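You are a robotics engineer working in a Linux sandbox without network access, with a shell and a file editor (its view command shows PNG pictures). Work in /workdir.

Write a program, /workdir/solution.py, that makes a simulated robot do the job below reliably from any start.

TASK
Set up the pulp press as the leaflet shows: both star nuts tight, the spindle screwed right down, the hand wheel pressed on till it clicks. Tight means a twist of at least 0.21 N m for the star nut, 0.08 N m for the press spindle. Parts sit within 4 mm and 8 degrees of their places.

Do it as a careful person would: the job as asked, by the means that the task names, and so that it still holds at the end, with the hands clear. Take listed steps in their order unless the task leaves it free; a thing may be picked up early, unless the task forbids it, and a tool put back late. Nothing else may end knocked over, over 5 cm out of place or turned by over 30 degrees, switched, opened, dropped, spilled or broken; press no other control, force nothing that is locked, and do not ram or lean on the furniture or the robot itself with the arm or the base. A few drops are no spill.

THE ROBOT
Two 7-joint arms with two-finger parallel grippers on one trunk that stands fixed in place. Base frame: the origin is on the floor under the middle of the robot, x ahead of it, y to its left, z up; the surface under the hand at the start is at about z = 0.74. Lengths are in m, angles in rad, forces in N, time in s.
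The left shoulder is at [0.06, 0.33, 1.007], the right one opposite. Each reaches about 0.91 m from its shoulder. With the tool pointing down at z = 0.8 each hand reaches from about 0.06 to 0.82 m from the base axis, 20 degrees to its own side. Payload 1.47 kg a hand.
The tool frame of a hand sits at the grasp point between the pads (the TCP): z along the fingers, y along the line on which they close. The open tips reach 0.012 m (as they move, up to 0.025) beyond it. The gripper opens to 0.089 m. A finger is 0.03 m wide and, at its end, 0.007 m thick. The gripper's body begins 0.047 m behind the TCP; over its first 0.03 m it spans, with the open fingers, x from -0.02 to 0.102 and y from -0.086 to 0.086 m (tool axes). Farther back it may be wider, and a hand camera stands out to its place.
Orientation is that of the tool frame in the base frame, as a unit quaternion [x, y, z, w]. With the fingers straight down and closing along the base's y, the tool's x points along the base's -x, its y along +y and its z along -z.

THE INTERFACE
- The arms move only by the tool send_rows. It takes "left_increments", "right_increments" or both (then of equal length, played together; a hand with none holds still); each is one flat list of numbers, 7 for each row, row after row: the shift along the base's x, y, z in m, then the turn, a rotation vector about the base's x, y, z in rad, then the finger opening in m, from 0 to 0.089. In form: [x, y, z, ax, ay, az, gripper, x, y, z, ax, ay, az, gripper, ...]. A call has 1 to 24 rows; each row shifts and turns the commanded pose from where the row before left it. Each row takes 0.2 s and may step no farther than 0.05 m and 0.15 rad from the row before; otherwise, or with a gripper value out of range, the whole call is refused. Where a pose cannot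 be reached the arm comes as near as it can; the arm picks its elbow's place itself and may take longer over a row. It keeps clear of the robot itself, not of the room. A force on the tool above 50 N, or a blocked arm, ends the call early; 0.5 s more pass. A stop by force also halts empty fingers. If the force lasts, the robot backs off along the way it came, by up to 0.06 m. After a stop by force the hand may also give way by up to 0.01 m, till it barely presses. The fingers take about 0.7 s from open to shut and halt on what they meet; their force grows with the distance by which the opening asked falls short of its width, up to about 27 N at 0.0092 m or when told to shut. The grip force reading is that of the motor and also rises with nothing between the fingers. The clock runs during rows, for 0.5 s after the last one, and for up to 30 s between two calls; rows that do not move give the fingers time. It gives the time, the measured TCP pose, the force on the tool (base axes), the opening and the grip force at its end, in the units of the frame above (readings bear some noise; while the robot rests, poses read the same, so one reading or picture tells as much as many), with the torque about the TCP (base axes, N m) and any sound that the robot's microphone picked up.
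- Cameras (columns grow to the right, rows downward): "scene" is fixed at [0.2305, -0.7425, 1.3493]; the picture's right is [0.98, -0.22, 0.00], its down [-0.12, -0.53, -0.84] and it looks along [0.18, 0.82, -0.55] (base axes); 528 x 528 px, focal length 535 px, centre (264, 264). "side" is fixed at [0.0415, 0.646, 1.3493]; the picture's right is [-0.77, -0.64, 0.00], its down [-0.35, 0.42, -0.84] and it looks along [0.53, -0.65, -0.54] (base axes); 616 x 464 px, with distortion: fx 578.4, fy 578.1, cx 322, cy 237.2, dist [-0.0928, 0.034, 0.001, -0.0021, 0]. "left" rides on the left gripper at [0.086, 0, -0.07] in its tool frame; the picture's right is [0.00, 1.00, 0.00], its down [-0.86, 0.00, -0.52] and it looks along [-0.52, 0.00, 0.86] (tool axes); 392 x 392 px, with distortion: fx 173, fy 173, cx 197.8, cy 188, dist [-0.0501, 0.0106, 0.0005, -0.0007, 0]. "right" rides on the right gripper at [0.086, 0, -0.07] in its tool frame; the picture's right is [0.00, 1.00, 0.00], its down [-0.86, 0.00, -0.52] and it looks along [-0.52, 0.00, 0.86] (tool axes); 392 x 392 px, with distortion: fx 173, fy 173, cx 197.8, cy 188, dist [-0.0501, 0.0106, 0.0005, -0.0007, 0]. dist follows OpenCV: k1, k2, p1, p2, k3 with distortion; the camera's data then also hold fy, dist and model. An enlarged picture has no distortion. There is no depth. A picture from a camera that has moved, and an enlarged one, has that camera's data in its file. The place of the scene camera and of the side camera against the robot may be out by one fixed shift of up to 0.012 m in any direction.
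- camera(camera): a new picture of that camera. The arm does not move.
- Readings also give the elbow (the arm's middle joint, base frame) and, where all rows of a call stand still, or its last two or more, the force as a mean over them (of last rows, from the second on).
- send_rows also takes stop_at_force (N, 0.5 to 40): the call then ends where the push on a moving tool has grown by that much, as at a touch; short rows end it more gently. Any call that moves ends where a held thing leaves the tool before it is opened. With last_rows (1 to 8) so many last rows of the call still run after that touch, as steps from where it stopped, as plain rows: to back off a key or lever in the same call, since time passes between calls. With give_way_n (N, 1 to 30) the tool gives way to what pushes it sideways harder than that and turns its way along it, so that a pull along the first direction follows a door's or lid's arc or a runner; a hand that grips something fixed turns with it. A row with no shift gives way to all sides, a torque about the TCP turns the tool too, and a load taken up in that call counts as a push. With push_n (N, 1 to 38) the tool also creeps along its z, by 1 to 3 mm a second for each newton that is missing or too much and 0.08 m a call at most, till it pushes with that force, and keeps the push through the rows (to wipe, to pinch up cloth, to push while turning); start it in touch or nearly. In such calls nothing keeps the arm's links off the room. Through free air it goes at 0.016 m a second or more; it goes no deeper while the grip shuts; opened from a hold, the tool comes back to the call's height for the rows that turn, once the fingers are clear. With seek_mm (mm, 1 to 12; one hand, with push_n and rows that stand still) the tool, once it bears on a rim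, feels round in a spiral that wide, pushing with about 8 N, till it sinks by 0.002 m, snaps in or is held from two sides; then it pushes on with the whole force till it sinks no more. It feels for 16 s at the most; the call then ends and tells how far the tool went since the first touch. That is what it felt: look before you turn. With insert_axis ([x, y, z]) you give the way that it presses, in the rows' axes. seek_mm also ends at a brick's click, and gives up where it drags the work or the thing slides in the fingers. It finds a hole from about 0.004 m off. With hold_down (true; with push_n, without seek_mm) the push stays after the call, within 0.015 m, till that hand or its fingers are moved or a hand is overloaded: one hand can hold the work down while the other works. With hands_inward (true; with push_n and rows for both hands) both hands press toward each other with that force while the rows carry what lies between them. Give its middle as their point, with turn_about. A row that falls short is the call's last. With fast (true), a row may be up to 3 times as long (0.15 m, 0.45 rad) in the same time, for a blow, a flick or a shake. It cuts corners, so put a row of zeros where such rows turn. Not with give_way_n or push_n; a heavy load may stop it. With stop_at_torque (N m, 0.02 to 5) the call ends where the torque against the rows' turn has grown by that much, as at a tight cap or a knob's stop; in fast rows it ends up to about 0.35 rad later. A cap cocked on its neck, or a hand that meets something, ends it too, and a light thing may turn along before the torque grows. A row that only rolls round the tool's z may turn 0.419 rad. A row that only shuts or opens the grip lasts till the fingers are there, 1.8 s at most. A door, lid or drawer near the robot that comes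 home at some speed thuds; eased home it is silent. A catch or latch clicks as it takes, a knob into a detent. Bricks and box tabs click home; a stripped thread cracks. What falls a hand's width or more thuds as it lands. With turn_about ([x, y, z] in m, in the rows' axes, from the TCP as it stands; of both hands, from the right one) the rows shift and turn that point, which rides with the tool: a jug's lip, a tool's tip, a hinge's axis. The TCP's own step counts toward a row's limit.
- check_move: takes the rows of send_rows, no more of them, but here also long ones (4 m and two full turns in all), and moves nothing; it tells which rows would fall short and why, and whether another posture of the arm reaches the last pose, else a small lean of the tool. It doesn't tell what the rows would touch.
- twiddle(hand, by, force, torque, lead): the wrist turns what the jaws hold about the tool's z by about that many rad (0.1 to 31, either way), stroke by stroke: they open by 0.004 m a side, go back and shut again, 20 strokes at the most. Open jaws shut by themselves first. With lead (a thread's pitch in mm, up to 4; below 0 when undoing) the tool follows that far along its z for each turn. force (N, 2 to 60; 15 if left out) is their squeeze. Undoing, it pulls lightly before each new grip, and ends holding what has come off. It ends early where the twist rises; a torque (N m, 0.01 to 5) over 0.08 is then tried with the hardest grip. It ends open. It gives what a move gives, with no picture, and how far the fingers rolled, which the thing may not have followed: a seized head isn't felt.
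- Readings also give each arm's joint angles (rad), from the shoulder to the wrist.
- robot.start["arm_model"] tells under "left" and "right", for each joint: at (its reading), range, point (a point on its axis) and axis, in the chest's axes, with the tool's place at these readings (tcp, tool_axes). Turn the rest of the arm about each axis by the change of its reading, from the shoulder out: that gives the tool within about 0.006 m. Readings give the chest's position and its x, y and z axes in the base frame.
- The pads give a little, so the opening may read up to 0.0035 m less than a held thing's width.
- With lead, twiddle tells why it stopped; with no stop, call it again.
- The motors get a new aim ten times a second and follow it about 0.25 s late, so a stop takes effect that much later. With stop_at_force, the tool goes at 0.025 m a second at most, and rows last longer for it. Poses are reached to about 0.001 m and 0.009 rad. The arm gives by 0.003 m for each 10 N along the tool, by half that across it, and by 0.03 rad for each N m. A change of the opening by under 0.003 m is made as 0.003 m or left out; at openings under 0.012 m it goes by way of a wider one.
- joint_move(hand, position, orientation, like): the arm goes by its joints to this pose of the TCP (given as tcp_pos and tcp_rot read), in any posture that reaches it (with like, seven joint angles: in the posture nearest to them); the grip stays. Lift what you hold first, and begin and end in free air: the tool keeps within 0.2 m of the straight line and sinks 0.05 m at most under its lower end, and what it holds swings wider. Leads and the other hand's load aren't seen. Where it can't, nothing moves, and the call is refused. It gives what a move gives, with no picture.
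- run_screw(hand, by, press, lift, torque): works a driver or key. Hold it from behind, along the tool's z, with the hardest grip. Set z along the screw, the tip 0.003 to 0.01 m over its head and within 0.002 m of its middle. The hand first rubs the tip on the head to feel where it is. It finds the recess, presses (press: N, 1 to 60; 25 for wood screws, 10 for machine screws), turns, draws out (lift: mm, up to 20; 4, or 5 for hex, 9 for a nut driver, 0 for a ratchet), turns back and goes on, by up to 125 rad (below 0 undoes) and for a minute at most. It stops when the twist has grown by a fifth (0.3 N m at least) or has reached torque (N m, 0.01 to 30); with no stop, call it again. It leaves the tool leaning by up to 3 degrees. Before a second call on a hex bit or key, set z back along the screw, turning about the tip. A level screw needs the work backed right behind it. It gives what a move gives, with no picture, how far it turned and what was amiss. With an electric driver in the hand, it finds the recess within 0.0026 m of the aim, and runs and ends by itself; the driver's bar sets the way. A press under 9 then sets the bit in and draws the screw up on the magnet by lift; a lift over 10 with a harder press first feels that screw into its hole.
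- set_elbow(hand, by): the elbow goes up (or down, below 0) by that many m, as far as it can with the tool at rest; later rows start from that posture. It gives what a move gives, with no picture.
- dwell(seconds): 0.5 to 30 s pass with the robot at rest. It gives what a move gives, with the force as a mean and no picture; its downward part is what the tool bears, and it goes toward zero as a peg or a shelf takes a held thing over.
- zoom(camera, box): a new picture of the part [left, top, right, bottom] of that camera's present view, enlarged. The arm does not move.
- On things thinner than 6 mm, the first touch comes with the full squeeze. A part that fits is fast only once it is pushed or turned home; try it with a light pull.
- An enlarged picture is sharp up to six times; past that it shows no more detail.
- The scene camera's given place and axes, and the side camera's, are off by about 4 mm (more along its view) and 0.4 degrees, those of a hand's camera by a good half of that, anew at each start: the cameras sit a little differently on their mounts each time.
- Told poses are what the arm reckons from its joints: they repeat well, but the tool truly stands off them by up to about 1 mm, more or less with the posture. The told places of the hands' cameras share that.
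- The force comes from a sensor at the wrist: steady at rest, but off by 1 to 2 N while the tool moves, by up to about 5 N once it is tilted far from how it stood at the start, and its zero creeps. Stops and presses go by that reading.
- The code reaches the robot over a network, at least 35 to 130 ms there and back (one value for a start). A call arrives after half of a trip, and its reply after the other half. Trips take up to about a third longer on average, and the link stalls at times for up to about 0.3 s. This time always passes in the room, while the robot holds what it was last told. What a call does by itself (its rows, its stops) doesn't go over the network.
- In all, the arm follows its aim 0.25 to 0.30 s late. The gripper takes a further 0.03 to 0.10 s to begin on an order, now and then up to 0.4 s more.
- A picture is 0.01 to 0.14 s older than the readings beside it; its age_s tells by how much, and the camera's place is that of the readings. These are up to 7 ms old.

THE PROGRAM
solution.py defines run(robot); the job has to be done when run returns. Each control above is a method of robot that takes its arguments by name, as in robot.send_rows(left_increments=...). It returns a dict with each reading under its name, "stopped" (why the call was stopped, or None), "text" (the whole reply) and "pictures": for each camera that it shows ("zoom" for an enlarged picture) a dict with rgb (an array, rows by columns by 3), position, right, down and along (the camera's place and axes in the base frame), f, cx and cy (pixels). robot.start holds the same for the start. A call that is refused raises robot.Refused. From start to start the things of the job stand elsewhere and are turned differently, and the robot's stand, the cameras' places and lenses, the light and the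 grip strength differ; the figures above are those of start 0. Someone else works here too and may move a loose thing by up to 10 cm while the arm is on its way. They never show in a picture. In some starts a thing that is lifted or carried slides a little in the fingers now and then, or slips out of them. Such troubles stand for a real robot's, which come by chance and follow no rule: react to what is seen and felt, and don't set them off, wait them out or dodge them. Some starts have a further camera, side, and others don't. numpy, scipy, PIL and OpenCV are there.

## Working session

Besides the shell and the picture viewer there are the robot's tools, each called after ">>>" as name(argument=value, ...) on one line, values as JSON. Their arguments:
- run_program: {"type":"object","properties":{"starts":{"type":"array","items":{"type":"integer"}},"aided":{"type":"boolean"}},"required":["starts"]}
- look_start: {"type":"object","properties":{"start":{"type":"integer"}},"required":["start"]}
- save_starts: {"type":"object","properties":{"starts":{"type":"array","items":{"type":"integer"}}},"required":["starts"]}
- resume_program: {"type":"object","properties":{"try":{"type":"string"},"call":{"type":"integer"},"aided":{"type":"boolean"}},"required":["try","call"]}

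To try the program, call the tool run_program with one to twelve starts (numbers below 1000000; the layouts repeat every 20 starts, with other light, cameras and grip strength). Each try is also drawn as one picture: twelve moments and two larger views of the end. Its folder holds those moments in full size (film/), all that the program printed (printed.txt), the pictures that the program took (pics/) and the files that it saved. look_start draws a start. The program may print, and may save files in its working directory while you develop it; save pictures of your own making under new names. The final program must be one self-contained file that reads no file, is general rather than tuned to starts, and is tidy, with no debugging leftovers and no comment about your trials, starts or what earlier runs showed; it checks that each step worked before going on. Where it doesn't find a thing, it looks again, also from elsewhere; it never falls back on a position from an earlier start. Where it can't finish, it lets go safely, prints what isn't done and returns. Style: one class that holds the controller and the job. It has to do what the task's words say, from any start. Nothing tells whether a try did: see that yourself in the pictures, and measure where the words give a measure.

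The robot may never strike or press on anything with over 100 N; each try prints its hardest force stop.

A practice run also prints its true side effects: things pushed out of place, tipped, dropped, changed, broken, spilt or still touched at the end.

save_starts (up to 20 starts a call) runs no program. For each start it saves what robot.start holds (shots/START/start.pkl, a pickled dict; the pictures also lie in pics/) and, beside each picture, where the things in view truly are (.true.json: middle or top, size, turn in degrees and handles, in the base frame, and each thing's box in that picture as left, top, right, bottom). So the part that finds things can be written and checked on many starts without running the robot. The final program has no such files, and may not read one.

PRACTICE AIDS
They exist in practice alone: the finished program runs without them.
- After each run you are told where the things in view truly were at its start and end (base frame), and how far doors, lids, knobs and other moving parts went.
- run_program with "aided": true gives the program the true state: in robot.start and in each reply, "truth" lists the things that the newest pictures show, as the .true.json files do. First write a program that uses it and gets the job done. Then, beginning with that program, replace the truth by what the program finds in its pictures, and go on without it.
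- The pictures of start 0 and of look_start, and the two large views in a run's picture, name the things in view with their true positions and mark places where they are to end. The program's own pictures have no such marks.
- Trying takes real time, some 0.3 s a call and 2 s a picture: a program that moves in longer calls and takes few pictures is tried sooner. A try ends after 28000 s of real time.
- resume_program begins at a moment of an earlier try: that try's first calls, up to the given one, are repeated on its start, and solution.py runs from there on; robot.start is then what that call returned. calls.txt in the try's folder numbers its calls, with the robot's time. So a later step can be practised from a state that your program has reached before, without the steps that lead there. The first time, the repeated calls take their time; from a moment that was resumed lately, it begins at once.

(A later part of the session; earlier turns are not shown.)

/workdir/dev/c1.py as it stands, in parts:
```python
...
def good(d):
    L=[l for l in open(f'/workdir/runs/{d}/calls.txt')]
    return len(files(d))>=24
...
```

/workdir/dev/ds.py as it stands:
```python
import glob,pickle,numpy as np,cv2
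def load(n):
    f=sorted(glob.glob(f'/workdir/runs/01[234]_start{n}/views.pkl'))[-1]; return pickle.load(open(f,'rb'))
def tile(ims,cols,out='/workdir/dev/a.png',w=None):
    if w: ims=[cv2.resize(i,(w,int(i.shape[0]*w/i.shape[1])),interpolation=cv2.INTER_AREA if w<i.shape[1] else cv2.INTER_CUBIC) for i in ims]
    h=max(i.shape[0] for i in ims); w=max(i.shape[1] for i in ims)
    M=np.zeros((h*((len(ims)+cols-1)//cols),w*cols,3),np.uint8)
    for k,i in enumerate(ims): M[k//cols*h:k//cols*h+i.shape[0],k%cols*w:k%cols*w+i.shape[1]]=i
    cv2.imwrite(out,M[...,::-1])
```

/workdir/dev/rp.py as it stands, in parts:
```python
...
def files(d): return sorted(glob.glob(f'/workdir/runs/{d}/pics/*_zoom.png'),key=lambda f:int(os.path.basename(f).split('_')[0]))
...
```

>>> run_program(starts=[166,174,160,161,162,165,167,171])

```text
start 166: the program ran to its end; ended at 1686 s after 1014 calls; force stops 0; side effects: none; picture: runs/041_start166/film.png
truly, at the start (base frame, m): press stand middle [0.686, 0.025, 0.824], turned -160.0 degrees; catch cup middle [0.465, 0.265, 0.76], turned -98.0 degrees; spouted pan middle [0.744, 0.235, 0.752], turned 61.0 degrees; pulp basket middle [0.574, 0.25, 0.77], turned -106.0 degrees; pressing plate middle [0.507, 0.082, 0.755], turned -88.0 degrees; press column middle [0.742, -0.164, 0.793], turned -76.0 degrees; press column middle [0.684, -0.178, 0.793], turned -76.0 degrees; press beam middle [0.422, -0.023, 0.749], turned -97.0 degrees; star nut middle [0.532, -0.145, 0.749], turned 112.0 degrees; star nut middle [0.471, -0.203, 0.749], turned 156.0 degrees; press spindle middle [0.61, -0.212, 0.762], turned 64.0 degrees; hand wheel middle [0.55, -0.225, 0.748], turned 90.0 degrees; kale shot bottle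 middle [0.53, -0.345, 0.78], turned -95.0 degrees; ginger shot bottle middle [0.61, -0.345, 0.78], turned -85.0 degrees; carrot shot bottle middle [0.53, -0.42, 0.78], turned -100.0 degrees; pear shot bottle middle [0.61, -0.42, 0.78], turned -90.0 degrees
truly, at the end (base frame, m): press stand middle [0.686, 0.026, 0.824], turned -160.0 degrees; catch cup middle [0.667, 0.079, 0.765], turned -122.0 degrees; spouted pan middle [0.692, 0.012, 0.802], turned -161.0 degrees; pulp basket middle [0.696, -0.001, 0.824], turned 140.0 degrees; pressing plate middle [0.697, -0.001, 0.849], turned -142.0 degrees; press column middle [0.764, 0.023, 0.833], turned -55.0 degrees; press column middle [0.628, -0.027, 0.833], turned -55.0 degrees; press beam middle [0.696, -0.002, 0.885], turned 20.0 degrees; star nut middle [0.628, -0.027, 0.901], turned -2.0 degrees; star nut middle [0.765, 0.024, 0.901], turned -137.0 degrees; press spindle middle [0.696, -0.002, 0.898], turned -171.0 degrees; hand wheel middle [0.696, -0.002, 0.927], turned -94.0 degrees; carrot shot bottle middle [0.53, -0.42, 0.78], turned -100.0 degrees; kale shot bottle middle [0.53, -0.345, 0.78], turned -95.0 degrees
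wheel: the right hand does not hold the part
The press is set up.

start 174: the program ran to its end; ended at 1139 s after 721 calls; force stops 0; side effects: none; picture: runs/041_start174/film.png
truly, at the start (base frame, m): press stand middle [0.495, 0.104, 0.824], turned -176.0 degrees; catch cup middle [0.278, 0.353, 0.76], turned -92.0 degrees; spouted pan middle [0.574, 0.319, 0.752], turned 104.0 degrees; pulp basket middle [0.427, 0.281, 0.77], turned -111.0 degrees; pressing plate middle [0.3, 0.256, 0.755], turned -89.0 degrees; press column middle [0.616, -0.11, 0.793], turned -110.0 degrees; press column middle [0.56, -0.09, 0.793], turned -110.0 degrees; press beam middle [0.299, 0.096, 0.749], turned -98.0 degrees; star nut middle [0.378, -0.055, 0.749], turned 92.0 degrees; star nut middle [0.277, -0.115, 0.749], turned -26.0 degrees; press spindle middle [0.431, -0.121, 0.752], turned 28.0 degrees; hand wheel middle [0.402, -0.158, 0.748], turned -59.0 degrees; ginger shot bottle middle [0.46, -0.245, 0.78], turned -85.0 degrees; kale shot bottle middle [0.38, -0.245, 0.78], turned -95.0 degrees; beet shot bottle middle [0.54, -0.245, 0.78], turned -75.0 degrees; pear shot bottle middle [0.46, -0.32, 0.78], turned -90.0 degrees
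truly, at the end (base frame, m): press stand middle [0.495, 0.104, 0.824], turned -176.0 degrees; catch cup middle [0.49, 0.161, 0.765], turned 3.0 degrees; spouted pan middle [0.497, 0.089, 0.802], turned -175.0 degrees; pulp basket middle [0.498, 0.074, 0.824], turned 61.0 degrees; pressing plate middle [0.499, 0.075, 0.849], turned -37.0 degrees; press column middle [0.57, 0.08, 0.833], turned -95.0 degrees; press column middle [0.425, 0.068, 0.833], turned -91.0 degrees; press beam middle [0.498, 0.075, 0.885], turned 4.0 degrees; star nut middle [0.57, 0.08, 0.901], turned 162.0 degrees; star nut middle [0.424, 0.069, 0.901], turned -46.0 degrees; press spindle middle [0.498, 0.075, 0.898], turned -165.0 degrees; hand wheel middle [0.498, 0.075, 0.927], turned 140.0 degrees; carrot shot bottle middle [0.38, -0.32, 0.78], turned -100.0 degrees; shot rack middle [0.47, -0.48, 0.757], turned -90.0 degrees; kale shot bottle middle [0.38, -0.245, 0.78], turned -95.0 degrees; pear shot bottle middle [0.46, -0.32, 0.78], turned -90.0 degrees
beam: the left hand did not get there (stopped in row 10 (left hand): the force on the tool changed by as much as was asked; the commanded pose now lies on the row's line, as far along as the tool got)
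The press is set up.

start 160: the program ran to its end; ended at 1191 s after 727 calls; force stops 0; side effects: none; picture: runs/041_start160/film.png
truly, at the start (base frame, m): press stand middle [0.484, 0.02, 0.824], turned -90.0 degrees; catch cup middle [0.387, 0.249, 0.76], turned -96.0 degrees; spouted pan middle [0.645, 0.209, 0.752], turned -96.0 degrees; pulp basket middle [0.501, 0.242, 0.77], turned -85.0 degrees; pressing plate middle [0.361, 0.164, 0.755], turned -86.0 degrees; press column middle [0.61, -0.128, 0.793], turned -90.0 degrees; press column middle [0.55, -0.128, 0.793], turned -90.0 degrees; press beam middle [0.347, -0.065, 0.749], turned 92.0 degrees; star nut middle [0.425, -0.11, 0.749], turned 92.0 degrees; star nut middle [0.353, -0.228, 0.749], turned -113.0 degrees; press spindle middle [0.486, -0.166, 0.755], turned -119.0 degrees; hand wheel middle [0.475, -0.265, 0.748], turned 28.0 degrees; kale shot bottle middle [0.43, -0.345, 0.78], turned -95.0 degrees; peg board middle [0.55, -0.128, 0.76], turned -90.0 degrees; ginger shot bottle middle [0.51, -0.345, 0.78], turned -85.0 degrees; carrot shot bottle middle [0.43, -0.42, 0.78], turned -100.0 degrees
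truly, at the end (base frame, m): press stand middle [0.484, 0.02, 0.824], turned -90.0 degrees; catch cup middle [0.427, 0.022, 0.765], turned 25.0 degrees; spouted pan middle [0.499, 0.019, 0.802], turned -89.0 degrees; pulp basket middle [0.514, 0.02, 0.824], turned -41.0 degrees; pressing plate middle [0.514, 0.02, 0.849], turned -56.0 degrees; press column middle [0.514, -0.053, 0.833], turned -135.0 degrees; press column middle [0.513, 0.092, 0.833], turned -134.0 degrees; press beam middle [0.513, 0.02, 0.885], turned 90.0 degrees; star nut middle [0.513, 0.093, 0.901], turned 155.0 degrees; star nut middle [0.513, -0.053, 0.901], turned -144.0 degrees; press spindle middle [0.513, 0.02, 0.898], turned -69.0 degrees; hand wheel middle [0.513, 0.02, 0.927], turned -138.0 degrees; carrot shot bottle middle [0.43, -0.42, 0.78], turned -100.0 degrees; kale shot bottle middle [0.43, -0.345, 0.78], turned -95.0 degrees; pear shot bottle middle [0.51, -0.42, 0.78], turned -90.0 degrees; ginger shot bottle middle [0.51, -0.345, 0.78], turned -85.0 degrees
cup: the left hand does not hold the part
The press is set up.

start 161: the program ran to its end; ended at 1093 s after 692 calls; force stops 0; side effects: none; picture: runs/041_start161/film.png
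truly, at the start (base frame, m): press stand middle [0.436, 0.072, 0.824], turned -90.0 degrees; catch cup middle [0.259, 0.294, 0.76], turned -167.0 degrees; spouted pan middle [0.525, 0.266, 0.752], turned 33.0 degrees; pulp basket middle [0.357, 0.276, 0.77], turned -82.0 degrees; pressing plate middle [0.249, 0.204, 0.755], turned -72.0 degrees; press column middle [0.554, -0.07, 0.793], turned -72.0 degrees; press column middle [0.497, -0.088, 0.793], turned -72.0 degrees; press beam middle [0.261, 0.028, 0.749], turned -100.0 degrees; star nut middle [0.342, -0.117, 0.749], turned 87.0 degrees; star nut middle [0.263, -0.103, 0.749], turned 96.0 degrees; press spindle middle [0.424, -0.034, 0.752], turned 75.0 degrees; hand wheel middle [0.452, -0.217, 0.748], turned -29.0 degrees; peg board middle [0.497, -0.088, 0.76], turned -72.0 degrees; ginger shot bottle middle [0.41, -0.295, 0.78], turned -85.0 degrees; kale shot bottle middle [0.33, -0.295, 0.78], turned -95.0 degrees; beet shot bottle middle [0.49, -0.295, 0.78], turned -75.0 degrees
truly, at the end (base frame, m): press stand middle [0.437, 0.072, 0.824], turned -90.0 degrees; catch cup middle [0.38, 0.071, 0.765], turned 28.0 degrees; spouted pan middle [0.451, 0.071, 0.802], turned -89.0 degrees; pulp basket middle [0.466, 0.072, 0.824], turned 9.0 degrees; pressing plate middle [0.465, 0.072, 0.849], turned -86.0 degrees; press column middle [0.466, 0.144, 0.833], turned -164.0 degrees; press column middle [0.466, -0.002, 0.833], turned 19.0 degrees; press beam middle [0.466, 0.071, 0.885], turned -90.0 degrees; star nut middle [0.466, -0.001, 0.901], turned 8.0 degrees; star nut middle [0.466, 0.145, 0.901], turned 100.0 degrees; press spindle middle [0.466, 0.071, 0.898], turned -56.0 degrees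; hand wheel middle [0.466, 0.071, 0.927], turned -178.0 degrees; carrot shot bottle middle [0.33, -0.37, 0.78], turned -100.0 degrees; kale shot bottle middle [0.33, -0.295, 0.78], turned -95.0 degrees; pear shot bottle middle [0.41, -0.37, 0.78], turned -90.0 degrees; shot rack middle [0.42, -0.53, 0.757], turned -90.0 degrees
The press is set up.

start 162: the program ran to its end; ended at 1056 s after 697 calls; force stops 0; side effects: none; picture: runs/041_start162/film.png
truly, at the start (base frame, m): press stand middle [0.438, 0.065, 0.824], turned -84.0 degrees; catch cup middle [0.24, 0.311, 0.76], turned -101.0 degrees; spouted pan middle [0.604, 0.292, 0.752], turned 101.0 degrees; pulp basket middle [0.381, 0.275, 0.77], turned -99.0 degrees; pressing plate middle [0.246, 0.194, 0.755], turned -96.0 degrees; press column middle [0.55, -0.112, 0.793], turned -102.0 degrees; press column middle [0.492, -0.099, 0.793], turned -102.0 degrees; press beam middle [0.267, 0.05, 0.749], turned -65.0 degrees; star nut middle [0.316, -0.115, 0.749], turned -161.0 degrees; star nut middle [0.262, -0.103, 0.749], turned 83.0 degrees; press spindle middle [0.433, -0.087, 0.783], turned 78.0 degrees; hand wheel middle [0.348, -0.219, 0.748], turned 6.0 degrees; peg board middle [0.492, -0.099, 0.76], turned -102.0 degrees; ginger shot bottle middle [0.41, -0.295, 0.78], turned -85.0 degrees; kale shot bottle middle [0.33, -0.295, 0.78], turned -95.0 degrees; beet shot bottle middle [0.49, -0.295, 0.78], turned -75.0 degrees
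truly, at the end (base frame, m): press stand middle [0.438, 0.065, 0.824], turned -84.0 degrees; catch cup middle [0.38, 0.059, 0.765], turned 133.0 degrees; spouted pan middle [0.453, 0.066, 0.802], turned -83.0 degrees; pulp basket middle [0.468, 0.068, 0.824], turned 161.0 degrees; pressing plate middle [0.467, 0.069, 0.849], turned -105.0 degrees; press column middle [0.475, -0.005, 0.833], turned -125.0 degrees; press column middle [0.459, 0.141, 0.833], turned 5.0 degrees; press beam middle [0.467, 0.068, 0.885], turned -84.0 degrees; star nut middle [0.475, -0.004, 0.901], turned 102.0 degrees; star nut middle [0.459, 0.141, 0.901], turned -49.0 degrees; press spindle middle [0.467, 0.068, 0.898], turned -27.0 degrees; hand wheel middle [0.467, 0.068, 0.927], turned -123.0 degrees; carrot shot bottle middle [0.33, -0.37, 0.78], turned -100.0 degrees; kale shot bottle middle [0.33, -0.295, 0.78], turned -95.0 degrees; pear shot bottle middle [0.41, -0.37, 0.78], turned -90.0 degrees; shot rack middle [0.42, -0.53, 0.757], turned -90.0 degrees
spindle: the right hand did not get there (stopped in row 1 (right hand): the held thing left the tool; the commanded pose is now the measured one)
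The press is set up.

start 165: the program ran to its end; ended at 1186 s after 757 calls; force stops 0; side effects: none; picture: runs/041_start165/film.png
truly, at the start (base frame, m): press stand middle [0.432, 0.012, 0.824], turned 79.0 degrees; catch cup middle [0.307, 0.251, 0.76], turned 9.0 degrees; spouted pan middle [0.613, -0.003, 0.752], turned -174.0 degrees; pulp basket middle [0.566, 0.196, 0.77], turned -135.0 degrees; pressing plate middle [0.406, 0.196, 0.755], turned 105.0 degrees; press column middle [0.575, -0.145, 0.793], turned -90.0 degrees; press column middle [0.515, -0.145, 0.793], turned -90.0 degrees; press beam middle [0.281, -0.006, 0.749], turned -78.0 degrees; star nut middle [0.313, -0.136, 0.749], turned 104.0 degrees; star nut middle [0.391, -0.283, 0.749], turned -38.0 degrees; press spindle middle [0.403, -0.088, 0.752], turned -80.0 degrees; hand wheel middle [0.477, -0.232, 0.748], turned 18.0 degrees; kale shot bottle middle [0.38, -0.345, 0.78], turned -95.0 degrees; peg board middle [0.515, -0.145, 0.76], turned -90.0 degrees; ginger shot bottle middle [0.46, -0.345, 0.78], turned -85.0 degrees; beet shot bottle middle [0.54, -0.345, 0.78], turned -75.0 degrees
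truly, at the end (base frame, m): press stand middle [0.432, 0.012, 0.824], turned 79.0 degrees; catch cup middle [0.489, 0.001, 0.765], turned 13.0 degrees; spouted pan middle [0.418, 0.015, 0.802], turned 81.0 degrees; pulp basket middle [0.405, 0.017, 0.824], turned 80.0 degrees; pressing plate middle [0.404, 0.015, 0.849], turned -70.0 degrees; press column middle [0.389, -0.055, 0.833], turned -10.0 degrees; press column middle [0.417, 0.089, 0.833], turned -26.0 degrees; press beam middle [0.404, 0.018, 0.885], turned -101.0 degrees; star nut middle [0.39, -0.054, 0.901], turned -125.0 degrees; star nut middle [0.417, 0.089, 0.901], turned -64.0 degrees; press spindle middle [0.404, 0.018, 0.898], turned 135.0 degrees; hand wheel middle [0.404, 0.018, 0.927], turned 7.0 degrees; carrot shot bottle middle [0.38, -0.42, 0.78], turned -100.0 degrees; kale shot bottle middle [0.38, -0.345, 0.78], turned -95.0 degrees; pear shot bottle middle [0.46, -0.42, 0.78], turned -90.0 degrees; ginger shot bottle middle [0.46, -0.345, 0.78], turned -85.0 degrees
beam: the beam does not sit in the fingers as it should
beam: the beam does not sit in the fingers as it should
The press is set up.

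start 167: the program ran to its end; ended at 1400 s after 836 calls; force stops 0; side effects: none; picture: runs/041_start167/film.png
truly, at the start (base frame, m): press stand middle [0.551, 0.079, 0.824], turned -91.0 degrees; catch cup middle [0.371, 0.306, 0.76], turned -124.0 degrees; spouted pan middle [0.611, 0.279, 0.752], turned 84.0 degrees; pulp basket middle [0.475, 0.253, 0.77], turned -93.0 degrees; pressing plate middle [0.358, 0.2, 0.755], turned -88.0 degrees; press column middle [0.645, -0.14, 0.793], turned -108.0 degrees; press column middle [0.589, -0.121, 0.793], turned -108.0 degrees; press beam middle [0.346, 0.055, 0.749], turned -98.0 degrees; star nut middle [0.454, -0.1, 0.749], turned 165.0 degrees; star nut middle [0.351, -0.113, 0.749], turned 70.0 degrees; press spindle middle [0.555, -0.049, 0.752], turned 86.0 degrees; hand wheel middle [0.392, -0.208, 0.748], turned 23.0 degrees; kale shot bottle middle [0.43, -0.295, 0.78], turned -95.0 degrees; ginger shot bottle middle [0.51, -0.295, 0.78], turned -85.0 degrees; carrot shot bottle middle [0.43, -0.37, 0.78], turned -100.0 degrees; peg board middle [0.589, -0.121, 0.76], turned -108.0 degrees
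truly, at the end (base frame, m): press stand middle [0.551, 0.079, 0.824], turned -91.0 degrees; catch cup middle [0.495, 0.081, 0.765], turned -66.0 degrees; spouted pan middle [0.565, 0.079, 0.802], turned -92.0 degrees; pulp basket middle [0.581, 0.078, 0.824], turned -34.0 degrees; pressing plate middle [0.58, 0.077, 0.849], turned -43.0 degrees; press column middle [0.578, 0.005, 0.833], turned -132.0 degrees; press column middle [0.582, 0.151, 0.833], turned -125.0 degrees; press beam middle [0.58, 0.078, 0.885], turned -92.0 degrees; star nut middle [0.582, 0.151, 0.901], turned 65.0 degrees; star nut middle [0.578, 0.005, 0.901], turned -147.0 degrees; press spindle middle [0.58, 0.078, 0.898], turned -141.0 degrees; hand wheel middle [0.58, 0.078, 0.927], turned 143.0 degrees; carrot shot bottle middle [0.43, -0.37, 0.78], turned -100.0 degrees; kale shot bottle middle [0.43, -0.295, 0.78], turned -95.0 degrees; pear shot bottle middle [0.51, -0.37, 0.78], turned -90.0 degrees; shot rack middle [0.52, -0.53, 0.757], turned -90.0 degrees
column: the right hand did not get there (stopped in row 5 (right hand): the held thing left the tool; the commanded pose is now the measured one)
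wheel: the right hand did not get there (stopped in row 13 (right hand): the held thing left the tool; the commanded pose is now the measured one)
wheel: the wheel does not sit in the fingers as it should
wheel: the wheel does not sit in the fingers as it should
wheel: the right hand did not get there (stopped in row 5 (right hand): the held thing left the tool; the commanded pose is now the measured one)
The press is set up.

start 171: the program ran to its end; ended at 1096 s after 688 calls; force stops 0; side effects: none; picture: runs/041_start171/film.png
truly, at the start (base frame, m): press stand middle [0.453, -0.08, 0.824], turned -90.0 degrees; catch cup middle [0.284, 0.097, 0.76], turned -14.0 degrees; spouted pan middle [0.559, 0.115, 0.752], turned 32.0 degrees; pulp basket middle [0.411, 0.088, 0.77], turned -90.0 degrees; pressing plate middle [0.608, -0.05, 0.755], turned 114.0 degrees; press column middle [0.611, -0.246, 0.793], turned -91.0 degrees; press column middle [0.551, -0.245, 0.793], turned -91.0 degrees; press beam middle [0.304, -0.04, 0.749], turned 104.0 degrees; star nut middle [0.368, -0.231, 0.749], turned 77.0 degrees; star nut middle [0.291, -0.256, 0.749], turned -79.0 degrees; press spindle middle [0.529, -0.194, 0.752], turned 80.0 degrees; hand wheel middle [0.387, -0.318, 0.748], turned -173.0 degrees; kale shot bottle middle [0.38, -0.445, 0.78], turned -95.0 degrees; ginger shot bottle middle [0.46, -0.445, 0.78], turned -85.0 degrees; peg board middle [0.551, -0.245, 0.76], turned -91.0 degrees; beet shot bottle middle [0.54, -0.445, 0.78], turned -75.0 degrees
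truly, at the end (base frame, m): press stand middle [0.453, -0.08, 0.824], turned -90.0 degrees; catch cup middle [0.395, -0.079, 0.765], turned -150.0 degrees; spouted pan middle [0.468, -0.081, 0.802], turned -89.0 degrees; pulp basket middle [0.482, -0.081, 0.824], turned -90.0 degrees; pressing plate middle [0.483, -0.081, 0.849], turned -156.0 degrees; press column middle [0.482, -0.153, 0.833], turned 119.0 degrees; press column middle [0.482, -0.007, 0.833], turned 120.0 degrees; press beam middle [0.483, -0.079, 0.885], turned 90.0 degrees; star nut middle [0.482, -0.007, 0.901], turned 67.0 degrees; star nut middle [0.482, -0.153, 0.901], turned -20.0 degrees; press spindle middle [0.483, -0.079, 0.898], turned 57.0 degrees; hand wheel middle [0.483, -0.079, 0.927], turned -173.0 degrees; kale shot bottle middle [0.38, -0.445, 0.78], turned -95.0 degrees; carrot shot bottle middle [0.38, -0.52, 0.78], turned -100.0 degrees; ginger shot bottle middle [0.46, -0.445, 0.78], turned -85.0 degrees; pear shot bottle middle [0.46, -0.52, 0.78], turned -90.0 degrees
The press is set up.
```

>>> run_program(starts=[164,169,172,173,175,176,178,179])

```text
start 164: the program ran to its end; ended at 1126 s after 614 calls; force stops 0; side effects: none; picture: runs/042_start164/film.png
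truly, at the start (base frame, m): press stand middle [0.497, 0.005, 0.824], turned 178.0 degrees; catch cup middle [0.282, 0.26, 0.76], turned -84.0 degrees; spouted pan middle [0.577, 0.202, 0.752], turned 170.0 degrees; pulp basket middle [0.434, 0.187, 0.77], turned -59.0 degrees; pressing plate middle [0.319, 0.159, 0.755], turned -84.0 degrees; press column middle [0.592, -0.194, 0.793], turned -99.0 degrees; press column middle [0.532, -0.184, 0.793], turned -99.0 degrees; press beam middle [0.301, -0.035, 0.749], turned -82.0 degrees; star nut middle [0.402, -0.165, 0.749], turned -133.0 degrees; star nut middle [0.334, -0.179, 0.749], turned 67.0 degrees; press spindle middle [0.473, -0.175, 0.783], turned 81.0 degrees; hand wheel middle [0.323, -0.262, 0.748], turned 45.0 degrees; kale shot bottle middle [0.38, -0.345, 0.78], turned -95.0 degrees; ginger shot bottle middle [0.46, -0.345, 0.78], turned -85.0 degrees; peg board middle [0.532, -0.184, 0.76], turned -99.0 degrees; beet shot bottle middle [0.54, -0.345, 0.78], turned -75.0 degrees
truly, at the end (base frame, m): press stand middle [0.497, 0.005, 0.824], turned 178.0 degrees; catch cup middle [0.498, 0.063, 0.765], turned 14.0 degrees; spouted pan middle [0.496, -0.009, 0.802], turned 178.0 degrees; pulp basket middle [0.496, -0.024, 0.824], turned -136.0 degrees; pressing plate middle [0.496, -0.024, 0.849], turned 108.0 degrees; press column middle [0.568, -0.026, 0.833], turned -33.0 degrees; press column middle [0.423, -0.021, 0.833], turned -87.0 degrees; press beam middle [0.495, -0.024, 0.885], turned 178.0 degrees; star nut middle [0.423, -0.021, 0.901], turned 36.0 degrees; star nut middle [0.419, -0.324, 0.749], turned -15.0 degrees; press spindle middle [0.473, -0.175, 0.783], turned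 81.0 degrees; hand wheel middle [0.323, -0.262, 0.748], turned 45.0 degrees; carrot shot bottle middle [0.38, -0.42, 0.78], turned -100.0 degrees; kale shot bottle middle [0.38, -0.345, 0.78], turned -94.0 degrees; pear shot bottle middle [0.46, -0.42, 0.78], turned -90.0 degrees; ginger shot bottle middle [0.463, -0.348, 0.78], turned -81.0 degrees
basket: the left hand did not get there (stopped in row 5 (left hand): the held thing left the tool; the commanded pose is now the measured one)
beam: the left hand does not hold the part
nut: the right hand did not get there (stopped in row 6 (right hand): the held thing left the tool; the commanded pose is now the measured one)
nut: the nut is not where it seemed to be
nut: the nut has toppled and cannot be stood up
nut: the nut has toppled and cannot be stood up
nut: the nut has toppled and cannot be stood up
nut: the nut has toppled and cannot be stood up
nut: the nut has toppled and cannot be stood up
nut: the nut has toppled and cannot be stood up
nut: the nut has toppled and cannot be stood up
nut: the nut has toppled and cannot be stood up
Not done: nut, spindle, wheel

start 169: the program ran to its end; ended at 1016 s after 656 calls; force stops 0; side effects: none; picture: runs/042_start169/film.png
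truly, at the start (base frame, m): press stand middle [0.54, 0.017, 0.824], turned -87.0 degrees; catch cup middle [0.369, 0.266, 0.76], turned 6.0 degrees; spouted pan middle [0.626, 0.211, 0.752], turned -176.0 degrees; pulp basket middle [0.453, 0.195, 0.77], turned -95.0 degrees; pressing plate middle [0.352, 0.169, 0.755], turned -97.0 degrees; press column middle [0.669, -0.196, 0.793], turned -112.0 degrees; press column middle [0.613, -0.174, 0.793], turned -112.0 degrees; press beam middle [0.33, -0.078, 0.749], turned -92.0 degrees; star nut middle [0.401, -0.04, 0.749], turned 120.0 degrees; star nut middle [0.346, -0.212, 0.749], turned -93.0 degrees; press spindle middle [0.558, -0.151, 0.783], turned 68.0 degrees; hand wheel middle [0.461, -0.221, 0.748], turned 16.0 degrees; kale shot bottle middle [0.43, -0.345, 0.78], turned -95.0 degrees; ginger shot bottle middle [0.51, -0.345, 0.78], turned -85.0 degrees; peg board middle [0.613, -0.174, 0.76], turned -112.0 degrees; carrot shot bottle middle [0.43, -0.42, 0.78], turned -100.0 degrees
truly, at the end (base frame, m): press stand middle [0.54, 0.017, 0.824], turned -87.0 degrees; catch cup middle [0.484, 0.014, 0.765], turned -97.0 degrees; spouted pan middle [0.555, 0.018, 0.802], turned -85.0 degrees; pulp basket middle [0.571, 0.018, 0.824], turned -151.0 degrees; pressing plate middle [0.57, 0.018, 0.849], turned 178.0 degrees; press column middle [0.573, -0.054, 0.833], turned -140.0 degrees; press column middle [0.566, 0.092, 0.833], turned -49.0 degrees; press beam middle [0.57, 0.018, 0.885], turned -87.0 degrees; star nut middle [0.566, 0.092, 0.901], turned 130.0 degrees; star nut middle [0.573, -0.054, 0.901], turned -112.0 degrees; press spindle middle [0.57, 0.018, 0.898], turned 27.0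 degrees; hand wheel middle [0.57, 0.018, 0.927], turned -147.0 degrees; carrot shot bottle middle [0.43, -0.42, 0.78], turned -100.0 degrees; kale shot bottle middle [0.43, -0.345, 0.78], turned -95.0 degrees; pear shot bottle middle [0.51, -0.42, 0.78], turned -90.0 degrees; ginger shot bottle middle [0.51, -0.345, 0.78], turned -85.0 degrees
The press is set up.

start 172: the program ran to its end; ended at 1153 s after 729 calls; force stops 0; side effects: none; picture: runs/042_start172/film.png
truly, at the start (base frame, m): press stand middle [0.408, -0.005, 0.824], turned -90.0 degrees; catch cup middle [0.235, 0.256, 0.76], turned -92.0 degrees; spouted pan middle [0.541, 0.188, 0.752], turned -50.0 degrees; pulp basket middle [0.355, 0.22, 0.77], turned -90.0 degrees; pressing plate middle [0.25, 0.16, 0.755], turned -93.0 degrees; press column middle [0.546, -0.176, 0.793], turned -99.0 degrees; press column middle [0.487, -0.167, 0.793], turned -99.0 degrees; press beam middle [0.249, -0.002, 0.749], turned -87.0 degrees; star nut middle [0.312, -0.16, 0.749], turned 96.0 degrees; star nut middle [0.341, -0.264, 0.749], turned 67.0 degrees; press spindle middle [0.395, -0.192, 0.753], turned -125.0 degrees; hand wheel middle [0.232, -0.252, 0.748], turned 87.0 degrees; ginger shot bottle middle [0.41, -0.345, 0.78], turned -85.0 degrees; peg board middle [0.487, -0.167, 0.76], turned -99.0 degrees; beet shot bottle middle [0.49, -0.345, 0.78], turned -75.0 degrees; kale shot bottle middle [0.33, -0.345, 0.78], turned -95.0 degrees
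truly, at the end (base frame, m): press stand middle [0.408, -0.006, 0.824], turned -90.0 degrees; catch cup middle [0.35, -0.004, 0.765], turned 148.0 degrees; spouted pan middle [0.423, -0.006, 0.802], turned -90.0 degrees; pulp basket middle [0.439, -0.006, 0.824], turned -107.0 degrees; pressing plate middle [0.439, -0.005, 0.849], turned -32.0 degrees; press column middle [0.438, -0.079, 0.833], turned -9.0 degrees; press column middle [0.438, 0.067, 0.833], turned 15.0 degrees; press beam middle [0.438, -0.005, 0.885], turned -90.0 degrees; star nut middle [0.437, 0.068, 0.901], turned -147.0 degrees; star nut middle [0.438, -0.078, 0.901], turned 13.0 degrees; press spindle middle [0.438, -0.005, 0.898], turned 11.0 degrees; hand wheel middle [0.438, -0.005, 0.927], turned 15.0 degrees; carrot shot bottle middle [0.33, -0.42, 0.78], turned -100.0 degrees; kale shot bottle middle [0.33, -0.345, 0.78], turned -95.0 degrees; pear shot bottle middle [0.41, -0.42, 0.78], turned -90.0 degrees; ginger shot bottle middle [0.41, -0.345, 0.78], turned -85.0 degrees
plate: the left hand does not hold the part
The press is set up.

start 173: the program ran to its end; ended at 1108 s after 689 calls; force stops 0; side effects: none; picture: runs/042_start173/film.png
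truly, at the start (base frame, m): press stand middle [0.441, -0.034, 0.824], turned -90.0 degrees; catch cup middle [0.31, 0.206, 0.76], turned -67.0 degrees; spouted pan middle [0.564, 0.168, 0.752], turned 155.0 degrees; pulp basket middle [0.632, -0.013, 0.77], turned -86.0 degrees; pressing plate middle [0.289, 0.097, 0.755], turned -89.0 degrees; press column middle [0.578, -0.206, 0.793], turned -84.0 degrees; press column middle [0.518, -0.212, 0.793], turned -84.0 degrees; press beam middle [0.287, -0.102, 0.749], turned -92.0 degrees; star nut middle [0.348, -0.18, 0.749], turned -170.0 degrees; star nut middle [0.301, -0.244, 0.749], turned -145.0 degrees; press spindle middle [0.473, -0.154, 0.752], turned 116.0 degrees; hand wheel middle [0.407, -0.31, 0.748], turned 68.0 degrees; kale shot bottle middle [0.38, -0.395, 0.78], turned -95.0 degrees; ginger shot bottle middle [0.46, -0.395, 0.78], turned -85.0 degrees; peg board middle [0.518, -0.212, 0.76], turned -84.0 degrees; beet shot bottle middle [0.54, -0.395, 0.78], turned -75.0 degrees
truly, at the end (base frame, m): press stand middle [0.441, -0.034, 0.824], turned -90.0 degrees; catch cup middle [0.383, -0.035, 0.765], turned 143.0 degrees; spouted pan middle [0.455, -0.034, 0.802], turned -87.0 degrees; pulp basket middle [0.471, -0.033, 0.824], turned 96.0 degrees; pressing plate middle [0.47, -0.034, 0.849], turned -147.0 degrees; press column middle [0.47, 0.038, 0.833], turned -104.0 degrees; press column middle [0.47, -0.107, 0.833], turned -9.0 degrees; press beam middle [0.47, -0.035, 0.885], turned -90.0 degrees; star nut middle [0.469, 0.039, 0.901], turned 155.0 degrees; star nut middle [0.47, -0.107, 0.901], turned -115.0 degrees; press spindle middle [0.47, -0.035, 0.898], turned 66.0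 degrees; hand wheel middle [0.47, -0.035, 0.927], turned 54.0 degrees; carrot shot bottle middle [0.38, -0.47, 0.78], turned -100.0 degrees; kale shot bottle middle [0.38, -0.395, 0.78], turned -95.0 degrees; pear shot bottle middle [0.46, -0.47, 0.78], turned -90.0 degrees; ginger shot bottle middle [0.46, -0.395, 0.78], turned -85.0 degrees
The press is set up.

start 175: the program ran to its end; ended at 1098 s after 689 calls; force stops 0; side effects: none; picture: runs/042_start175/film.png
truly, at the start (base frame, m): press stand middle [0.4, 0.123, 0.824], turned -88.0 degrees; catch cup middle [0.352, 0.267, 0.76], turned -17.0 degrees; spouted pan middle [0.543, 0.327, 0.752], turned -40.0 degrees; pulp basket middle [0.565, 0.083, 0.77], turned -160.0 degrees; pressing plate middle [0.383, 0.35, 0.755], turned -92.0 degrees; press column middle [0.577, -0.083, 0.793], turned -108.0 degrees; press column middle [0.52, -0.064, 0.793], turned -108.0 degrees; press beam middle [0.249, 0.09, 0.749], turned -100.0 degrees; star nut middle [0.319, -0.015, 0.749], turned -151.0 degrees; star nut middle [0.227, -0.142, 0.749], turned -147.0 degrees; press spindle middle [0.466, 0.013, 0.752], turned 95.0 degrees; hand wheel middle [0.358, -0.109, 0.748], turned 93.0 degrees; ginger shot bottle middle [0.41, -0.245, 0.78], turned -85.0 degrees; beet shot bottle middle [0.49, -0.245, 0.78], turned -75.0 degrees; kale shot bottle middle [0.33, -0.245, 0.78], turned -95.0 degrees; pear shot bottle middle [0.41, -0.32, 0.78], turned -90.0 degrees
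truly, at the end (base frame, m): press stand middle [0.399, 0.122, 0.824], turned -88.0 degrees; catch cup middle [0.343, 0.121, 0.765], turned -104.0 degrees; spouted pan middle [0.414, 0.122, 0.802], turned -87.0 degrees; pulp basket middle [0.429, 0.123, 0.824], turned -128.0 degrees; pressing plate middle [0.43, 0.124, 0.849], turned -29.0 degrees; press column middle [0.431, 0.051, 0.833], turned 59.0 degrees; press column middle [0.426, 0.196, 0.833], turned 133.0 degrees; press beam middle [0.429, 0.124, 0.885], turned 92.0 degrees; star nut middle [0.431, 0.051, 0.901], turned 98.0 degrees; star nut middle [0.426, 0.196, 0.901], turned 96.0 degrees; press spindle middle [0.429, 0.124, 0.898], turned -144.0 degrees; hand wheel middle [0.429, 0.124, 0.927], turned 125.0 degrees; carrot shot bottle middle [0.33, -0.32, 0.78], turned -100.0 degrees; shot rack middle [0.42, -0.48, 0.757], turned -90.0 degrees; pear shot bottle middle [0.41, -0.32, 0.78], turned -90.0 degrees; kale shot bottle middle [0.33, -0.245, 0.78], turned -95.0 degrees
The press is set up.

start 176: the program ran to its end; ended at 1102 s after 687 calls; force stops 0; side effects: none; picture: runs/042_start176/film.png
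truly, at the start (base frame, m): press stand middle [0.438, 0.0, 0.824], turned -84.0 degrees; catch cup middle [0.238, 0.256, 0.76], turned -108.0 degrees; spouted pan middle [0.508, 0.215, 0.752], turned -75.0 degrees; pulp basket middle [0.352, 0.259, 0.77], turned -94.0 degrees; pressing plate middle [0.258, 0.146, 0.755], turned -94.0 degrees; press column middle [0.532, -0.182, 0.793], turned -100.0 degrees; press column middle [0.473, -0.171, 0.793], turned -100.0 degrees; press beam middle [0.281, -0.004, 0.749], turned -78.0 degrees; star nut middle [0.322, -0.135, 0.749], turned 76.0 degrees; star nut middle [0.305, -0.185, 0.749], turned -94.0 degrees; press spindle middle [0.392, -0.164, 0.762], turned 75.0 degrees; hand wheel middle [0.274, -0.265, 0.748], turned 78.0 degrees; peg board middle [0.473, -0.171, 0.76], turned -100.0 degrees; ginger shot bottle middle [0.41, -0.345, 0.78], turned -85.0 degrees; beet shot bottle middle [0.49, -0.345, 0.78], turned -75.0 degrees; kale shot bottle middle [0.33, -0.345, 0.78], turned -95.0 degrees
truly, at the end (base frame, m): press stand middle [0.439, 0.0, 0.824], turned -84.0 degrees; catch cup middle [0.382, -0.006, 0.765], turned 124.0 degrees; spouted pan middle [0.453, 0.001, 0.802], turned -84.0 degrees; pulp basket middle [0.468, 0.003, 0.824], turned -176.0 degrees; pressing plate middle [0.468, 0.002, 0.849], turned -177.0 degrees; press column middle [0.475, -0.07, 0.833], turned -124.0 degrees; press column middle [0.459, 0.076, 0.833], turned 68.0 degrees; press beam middle [0.468, 0.003, 0.885], turned -83.0 degrees; star nut middle [0.476, -0.069, 0.901], turned -106.0 degrees; star nut middle [0.459, 0.076, 0.901], turned 133.0 degrees; press spindle middle [0.468, 0.003, 0.898], turned -97.0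 degrees; hand wheel middle [0.468, 0.003, 0.927], turned -126.0 degrees; carrot shot bottle middle [0.33, -0.42, 0.78], turned -100.0 degrees; kale shot bottle middle [0.33, -0.345, 0.78], turned -95.0 degrees; pear shot bottle middle [0.41, -0.42, 0.78], turned -90.0 degrees; ginger shot bottle middle [0.41, -0.345, 0.78], turned -85.0 degrees
The press is set up.

start 178: the program ran to its end; ended at 1218 s after 728 calls; force stops 0; side effects: none; picture: runs/042_start178/film.png
truly, at the start (base frame, m): press stand middle [0.453, 0.12, 0.824], turned -90.0 degrees; catch cup middle [0.273, 0.368, 0.76], turned -92.0 degrees; spouted pan middle [0.548, 0.326, 0.752], turned -34.0 degrees; pulp basket middle [0.403, 0.343, 0.77], turned -94.0 degrees; pressing plate middle [0.293, 0.244, 0.755], turned -94.0 degrees; press column middle [0.613, -0.057, 0.793], turned -96.0 degrees; press column middle [0.553, -0.051, 0.793], turned -96.0 degrees; press beam middle [0.305, 0.09, 0.749], turned -105.0 degrees; star nut middle [0.417, -0.059, 0.749], turned 75.0 degrees; star nut middle [0.321, -0.055, 0.749], turned 94.0 degrees; press spindle middle [0.579, -0.008, 0.752], turned 4.0 degrees; hand wheel middle [0.391, -0.158, 0.748], turned 153.0 degrees; peg board middle [0.553, -0.051, 0.76], turned -96.0 degrees; ginger shot bottle middle [0.46, -0.245, 0.78], turned -85.0 degrees; kale shot bottle middle [0.38, -0.245, 0.78], turned -95.0 degrees; beet shot bottle middle [0.54, -0.245, 0.78], turned -75.0 degrees
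truly, at the end (base frame, m): press stand middle [0.453, 0.12, 0.824], turned -90.0 degrees; catch cup middle [0.395, 0.12, 0.765], turned 133.0 degrees; spouted pan middle [0.468, 0.12, 0.802], turned -92.0 degrees; pulp basket middle [0.483, 0.119, 0.824], turned 102.0 degrees; pressing plate middle [0.482, 0.12, 0.849], turned -125.0 degrees; press column middle [0.483, 0.047, 0.833], turned 54.0 degrees; press column middle [0.483, 0.193, 0.833], turned 150.0 degrees; press beam middle [0.483, 0.12, 0.885], turned -90.0 degrees; star nut middle [0.482, 0.193, 0.901], turned -22.0 degrees; star nut middle [0.482, 0.047, 0.901], turned 69.0 degrees; press spindle middle [0.483, 0.12, 0.898], turned 112.0 degrees; hand wheel middle [0.483, 0.12, 0.927], turned 4.0 degrees; carrot shot bottle middle [0.38, -0.32, 0.78], turned -100.0 degrees; shot rack middle [0.47, -0.48, 0.757], turned -90.0 degrees; kale shot bottle middle [0.38, -0.245, 0.78], turned -95.0 degrees; pear shot bottle middle [0.46, -0.32, 0.78], turned -90.0 degrees
basket: the left hand did not get there (stopped in row 7 (left hand): the held thing left the tool; the commanded pose is now the measured one)
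spindle: the left hand did not get there (stopped in row 5 (left hand): the held thing left the tool; the commanded pose is now the measured one)
The press is set up.

start 179: the program ran to its end; ended at 1165 s after 753 calls; force stops 0; side effects: none; picture: runs/042_start179/film.png
truly, at the start (base frame, m): press stand middle [0.382, 0.113, 0.824], turned -95.0 degrees; catch cup middle [0.229, 0.371, 0.76], turned -105.0 degrees; spouted pan middle [0.469, 0.29, 0.752], turned -100.0 degrees; pulp basket middle [0.334, 0.363, 0.77], turned -88.0 degrees; pressing plate middle [0.238, 0.268, 0.755], turned -96.0 degrees; press column middle [0.513, -0.074, 0.793], turned -105.0 degrees; press column middle [0.455, -0.058, 0.793], turned -105.0 degrees; press beam middle [0.24, 0.065, 0.749], turned -85.0 degrees; star nut middle [0.319, -0.017, 0.749], turned 87.0 degrees; star nut middle [0.254, -0.068, 0.749], turned -18.0 degrees; press spindle middle [0.369, -0.115, 0.752], turned 44.0 degrees; hand wheel middle [0.412, -0.163, 0.748], turned -95.0 degrees; peg board middle [0.455, -0.058, 0.76], turned -105.0 degrees; ginger shot bottle middle [0.41, -0.245, 0.78], turned -85.0 degrees; beet shot bottle middle [0.49, -0.245, 0.78], turned -75.0 degrees; kale shot bottle middle [0.33, -0.245, 0.78], turned -95.0 degrees
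truly, at the end (base frame, m): press stand middle [0.382, 0.113, 0.824], turned -95.0 degrees; catch cup middle [0.326, 0.119, 0.765], turned -158.0 degrees; spouted pan middle [0.397, 0.112, 0.802], turned -97.0 degrees; pulp basket middle [0.412, 0.11, 0.824], turned 54.0 degrees; pressing plate middle [0.411, 0.11, 0.849], turned -26.0 degrees; press column middle [0.405, 0.038, 0.833], turned -165.0 degrees; press column middle [0.418, 0.183, 0.833], turned 61.0 degrees; press beam middle [0.411, 0.111, 0.885], turned 85.0 degrees; star nut middle [0.404, 0.038, 0.901], turned 123.0 degrees; star nut middle [0.418, 0.183, 0.901], turned 33.0 degrees; press spindle middle [0.411, 0.111, 0.898], turned -160.0 degrees; hand wheel middle [0.411, 0.111, 0.927], turned -70.0 degrees; carrot shot bottle middle [0.33, -0.32, 0.78], turned -100.0 degrees; shot rack middle [0.42, -0.48, 0.757], turned -90.0 degrees; pear shot bottle middle [0.41, -0.32, 0.78], turned -90.0 degrees; kale shot bottle middle [0.33, -0.245, 0.78], turned -95.0 degrees
cup: the left hand does not hold the part
cup: joint_move was refused: it found no way there; nothing moved
cup: joint_move was refused: it found no way there; nothing moved
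cup: joint_move was refused: it found no way there; nothing moved
column: the left hand did not get there (stopped in row 5 (left hand): the held thing left the tool; the commanded pose is now the measured one)
The press is set up.
```

```bash
cd /workdir/dev; python - <<'EOF'
from rp import *
from ds import tile
d='042_start164'; F=files(d); Z=[int(l.split()[0]) for l in open(f'/workdir/runs/{d}/calls.txt') if ' zoom' in l]
ims=[]
for n,f in list(zip(Z,F))[-34:-10]:
    im=cv2.resize(cv2.imread(f)[...,::-1],(250,250),interpolation=cv2.INTER_AREA); cv2.putText(im,str(n),(3,14),0,.5,(255,255,0),2); ims.append(im)
tile(ims,6)
EOF
sed -n 78,150p ../runs/042_start179/calls.txt | cut -c1-110 | grep -v "send_rows$" | head -50
```

```text
78 96.2 s zoom
80 129.8 s joint_move
81 134.2 s joint_move
84 136.2 s zoom
90 149.1 s joint_move
93 151.2 s zoom
95 156.1 s joint_move
98 157.7 s zoom
100 164.5 s joint_move
101 165.4 s joint_move
102 166.7 s joint_move
105 168.3 s zoom
107 173.0 s joint_move
110 174.7 s zoom
112 181.3 s joint_move
113 182.2 s joint_move
114 184.7 s joint_move
117 186.3 s zoom
119 191.0 s joint_move
122 192.6 s zoom
124 197.5 s joint_move
125 198.4 s joint_move
126 200.1 s joint_move
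129 201.7 s zoom
131 206.4 s joint_move
134 208.1 s zoom
136 213.7 s joint_move
137 217.5 s joint_move
140 220.3 s zoom
148 234.4 s joint_move
```

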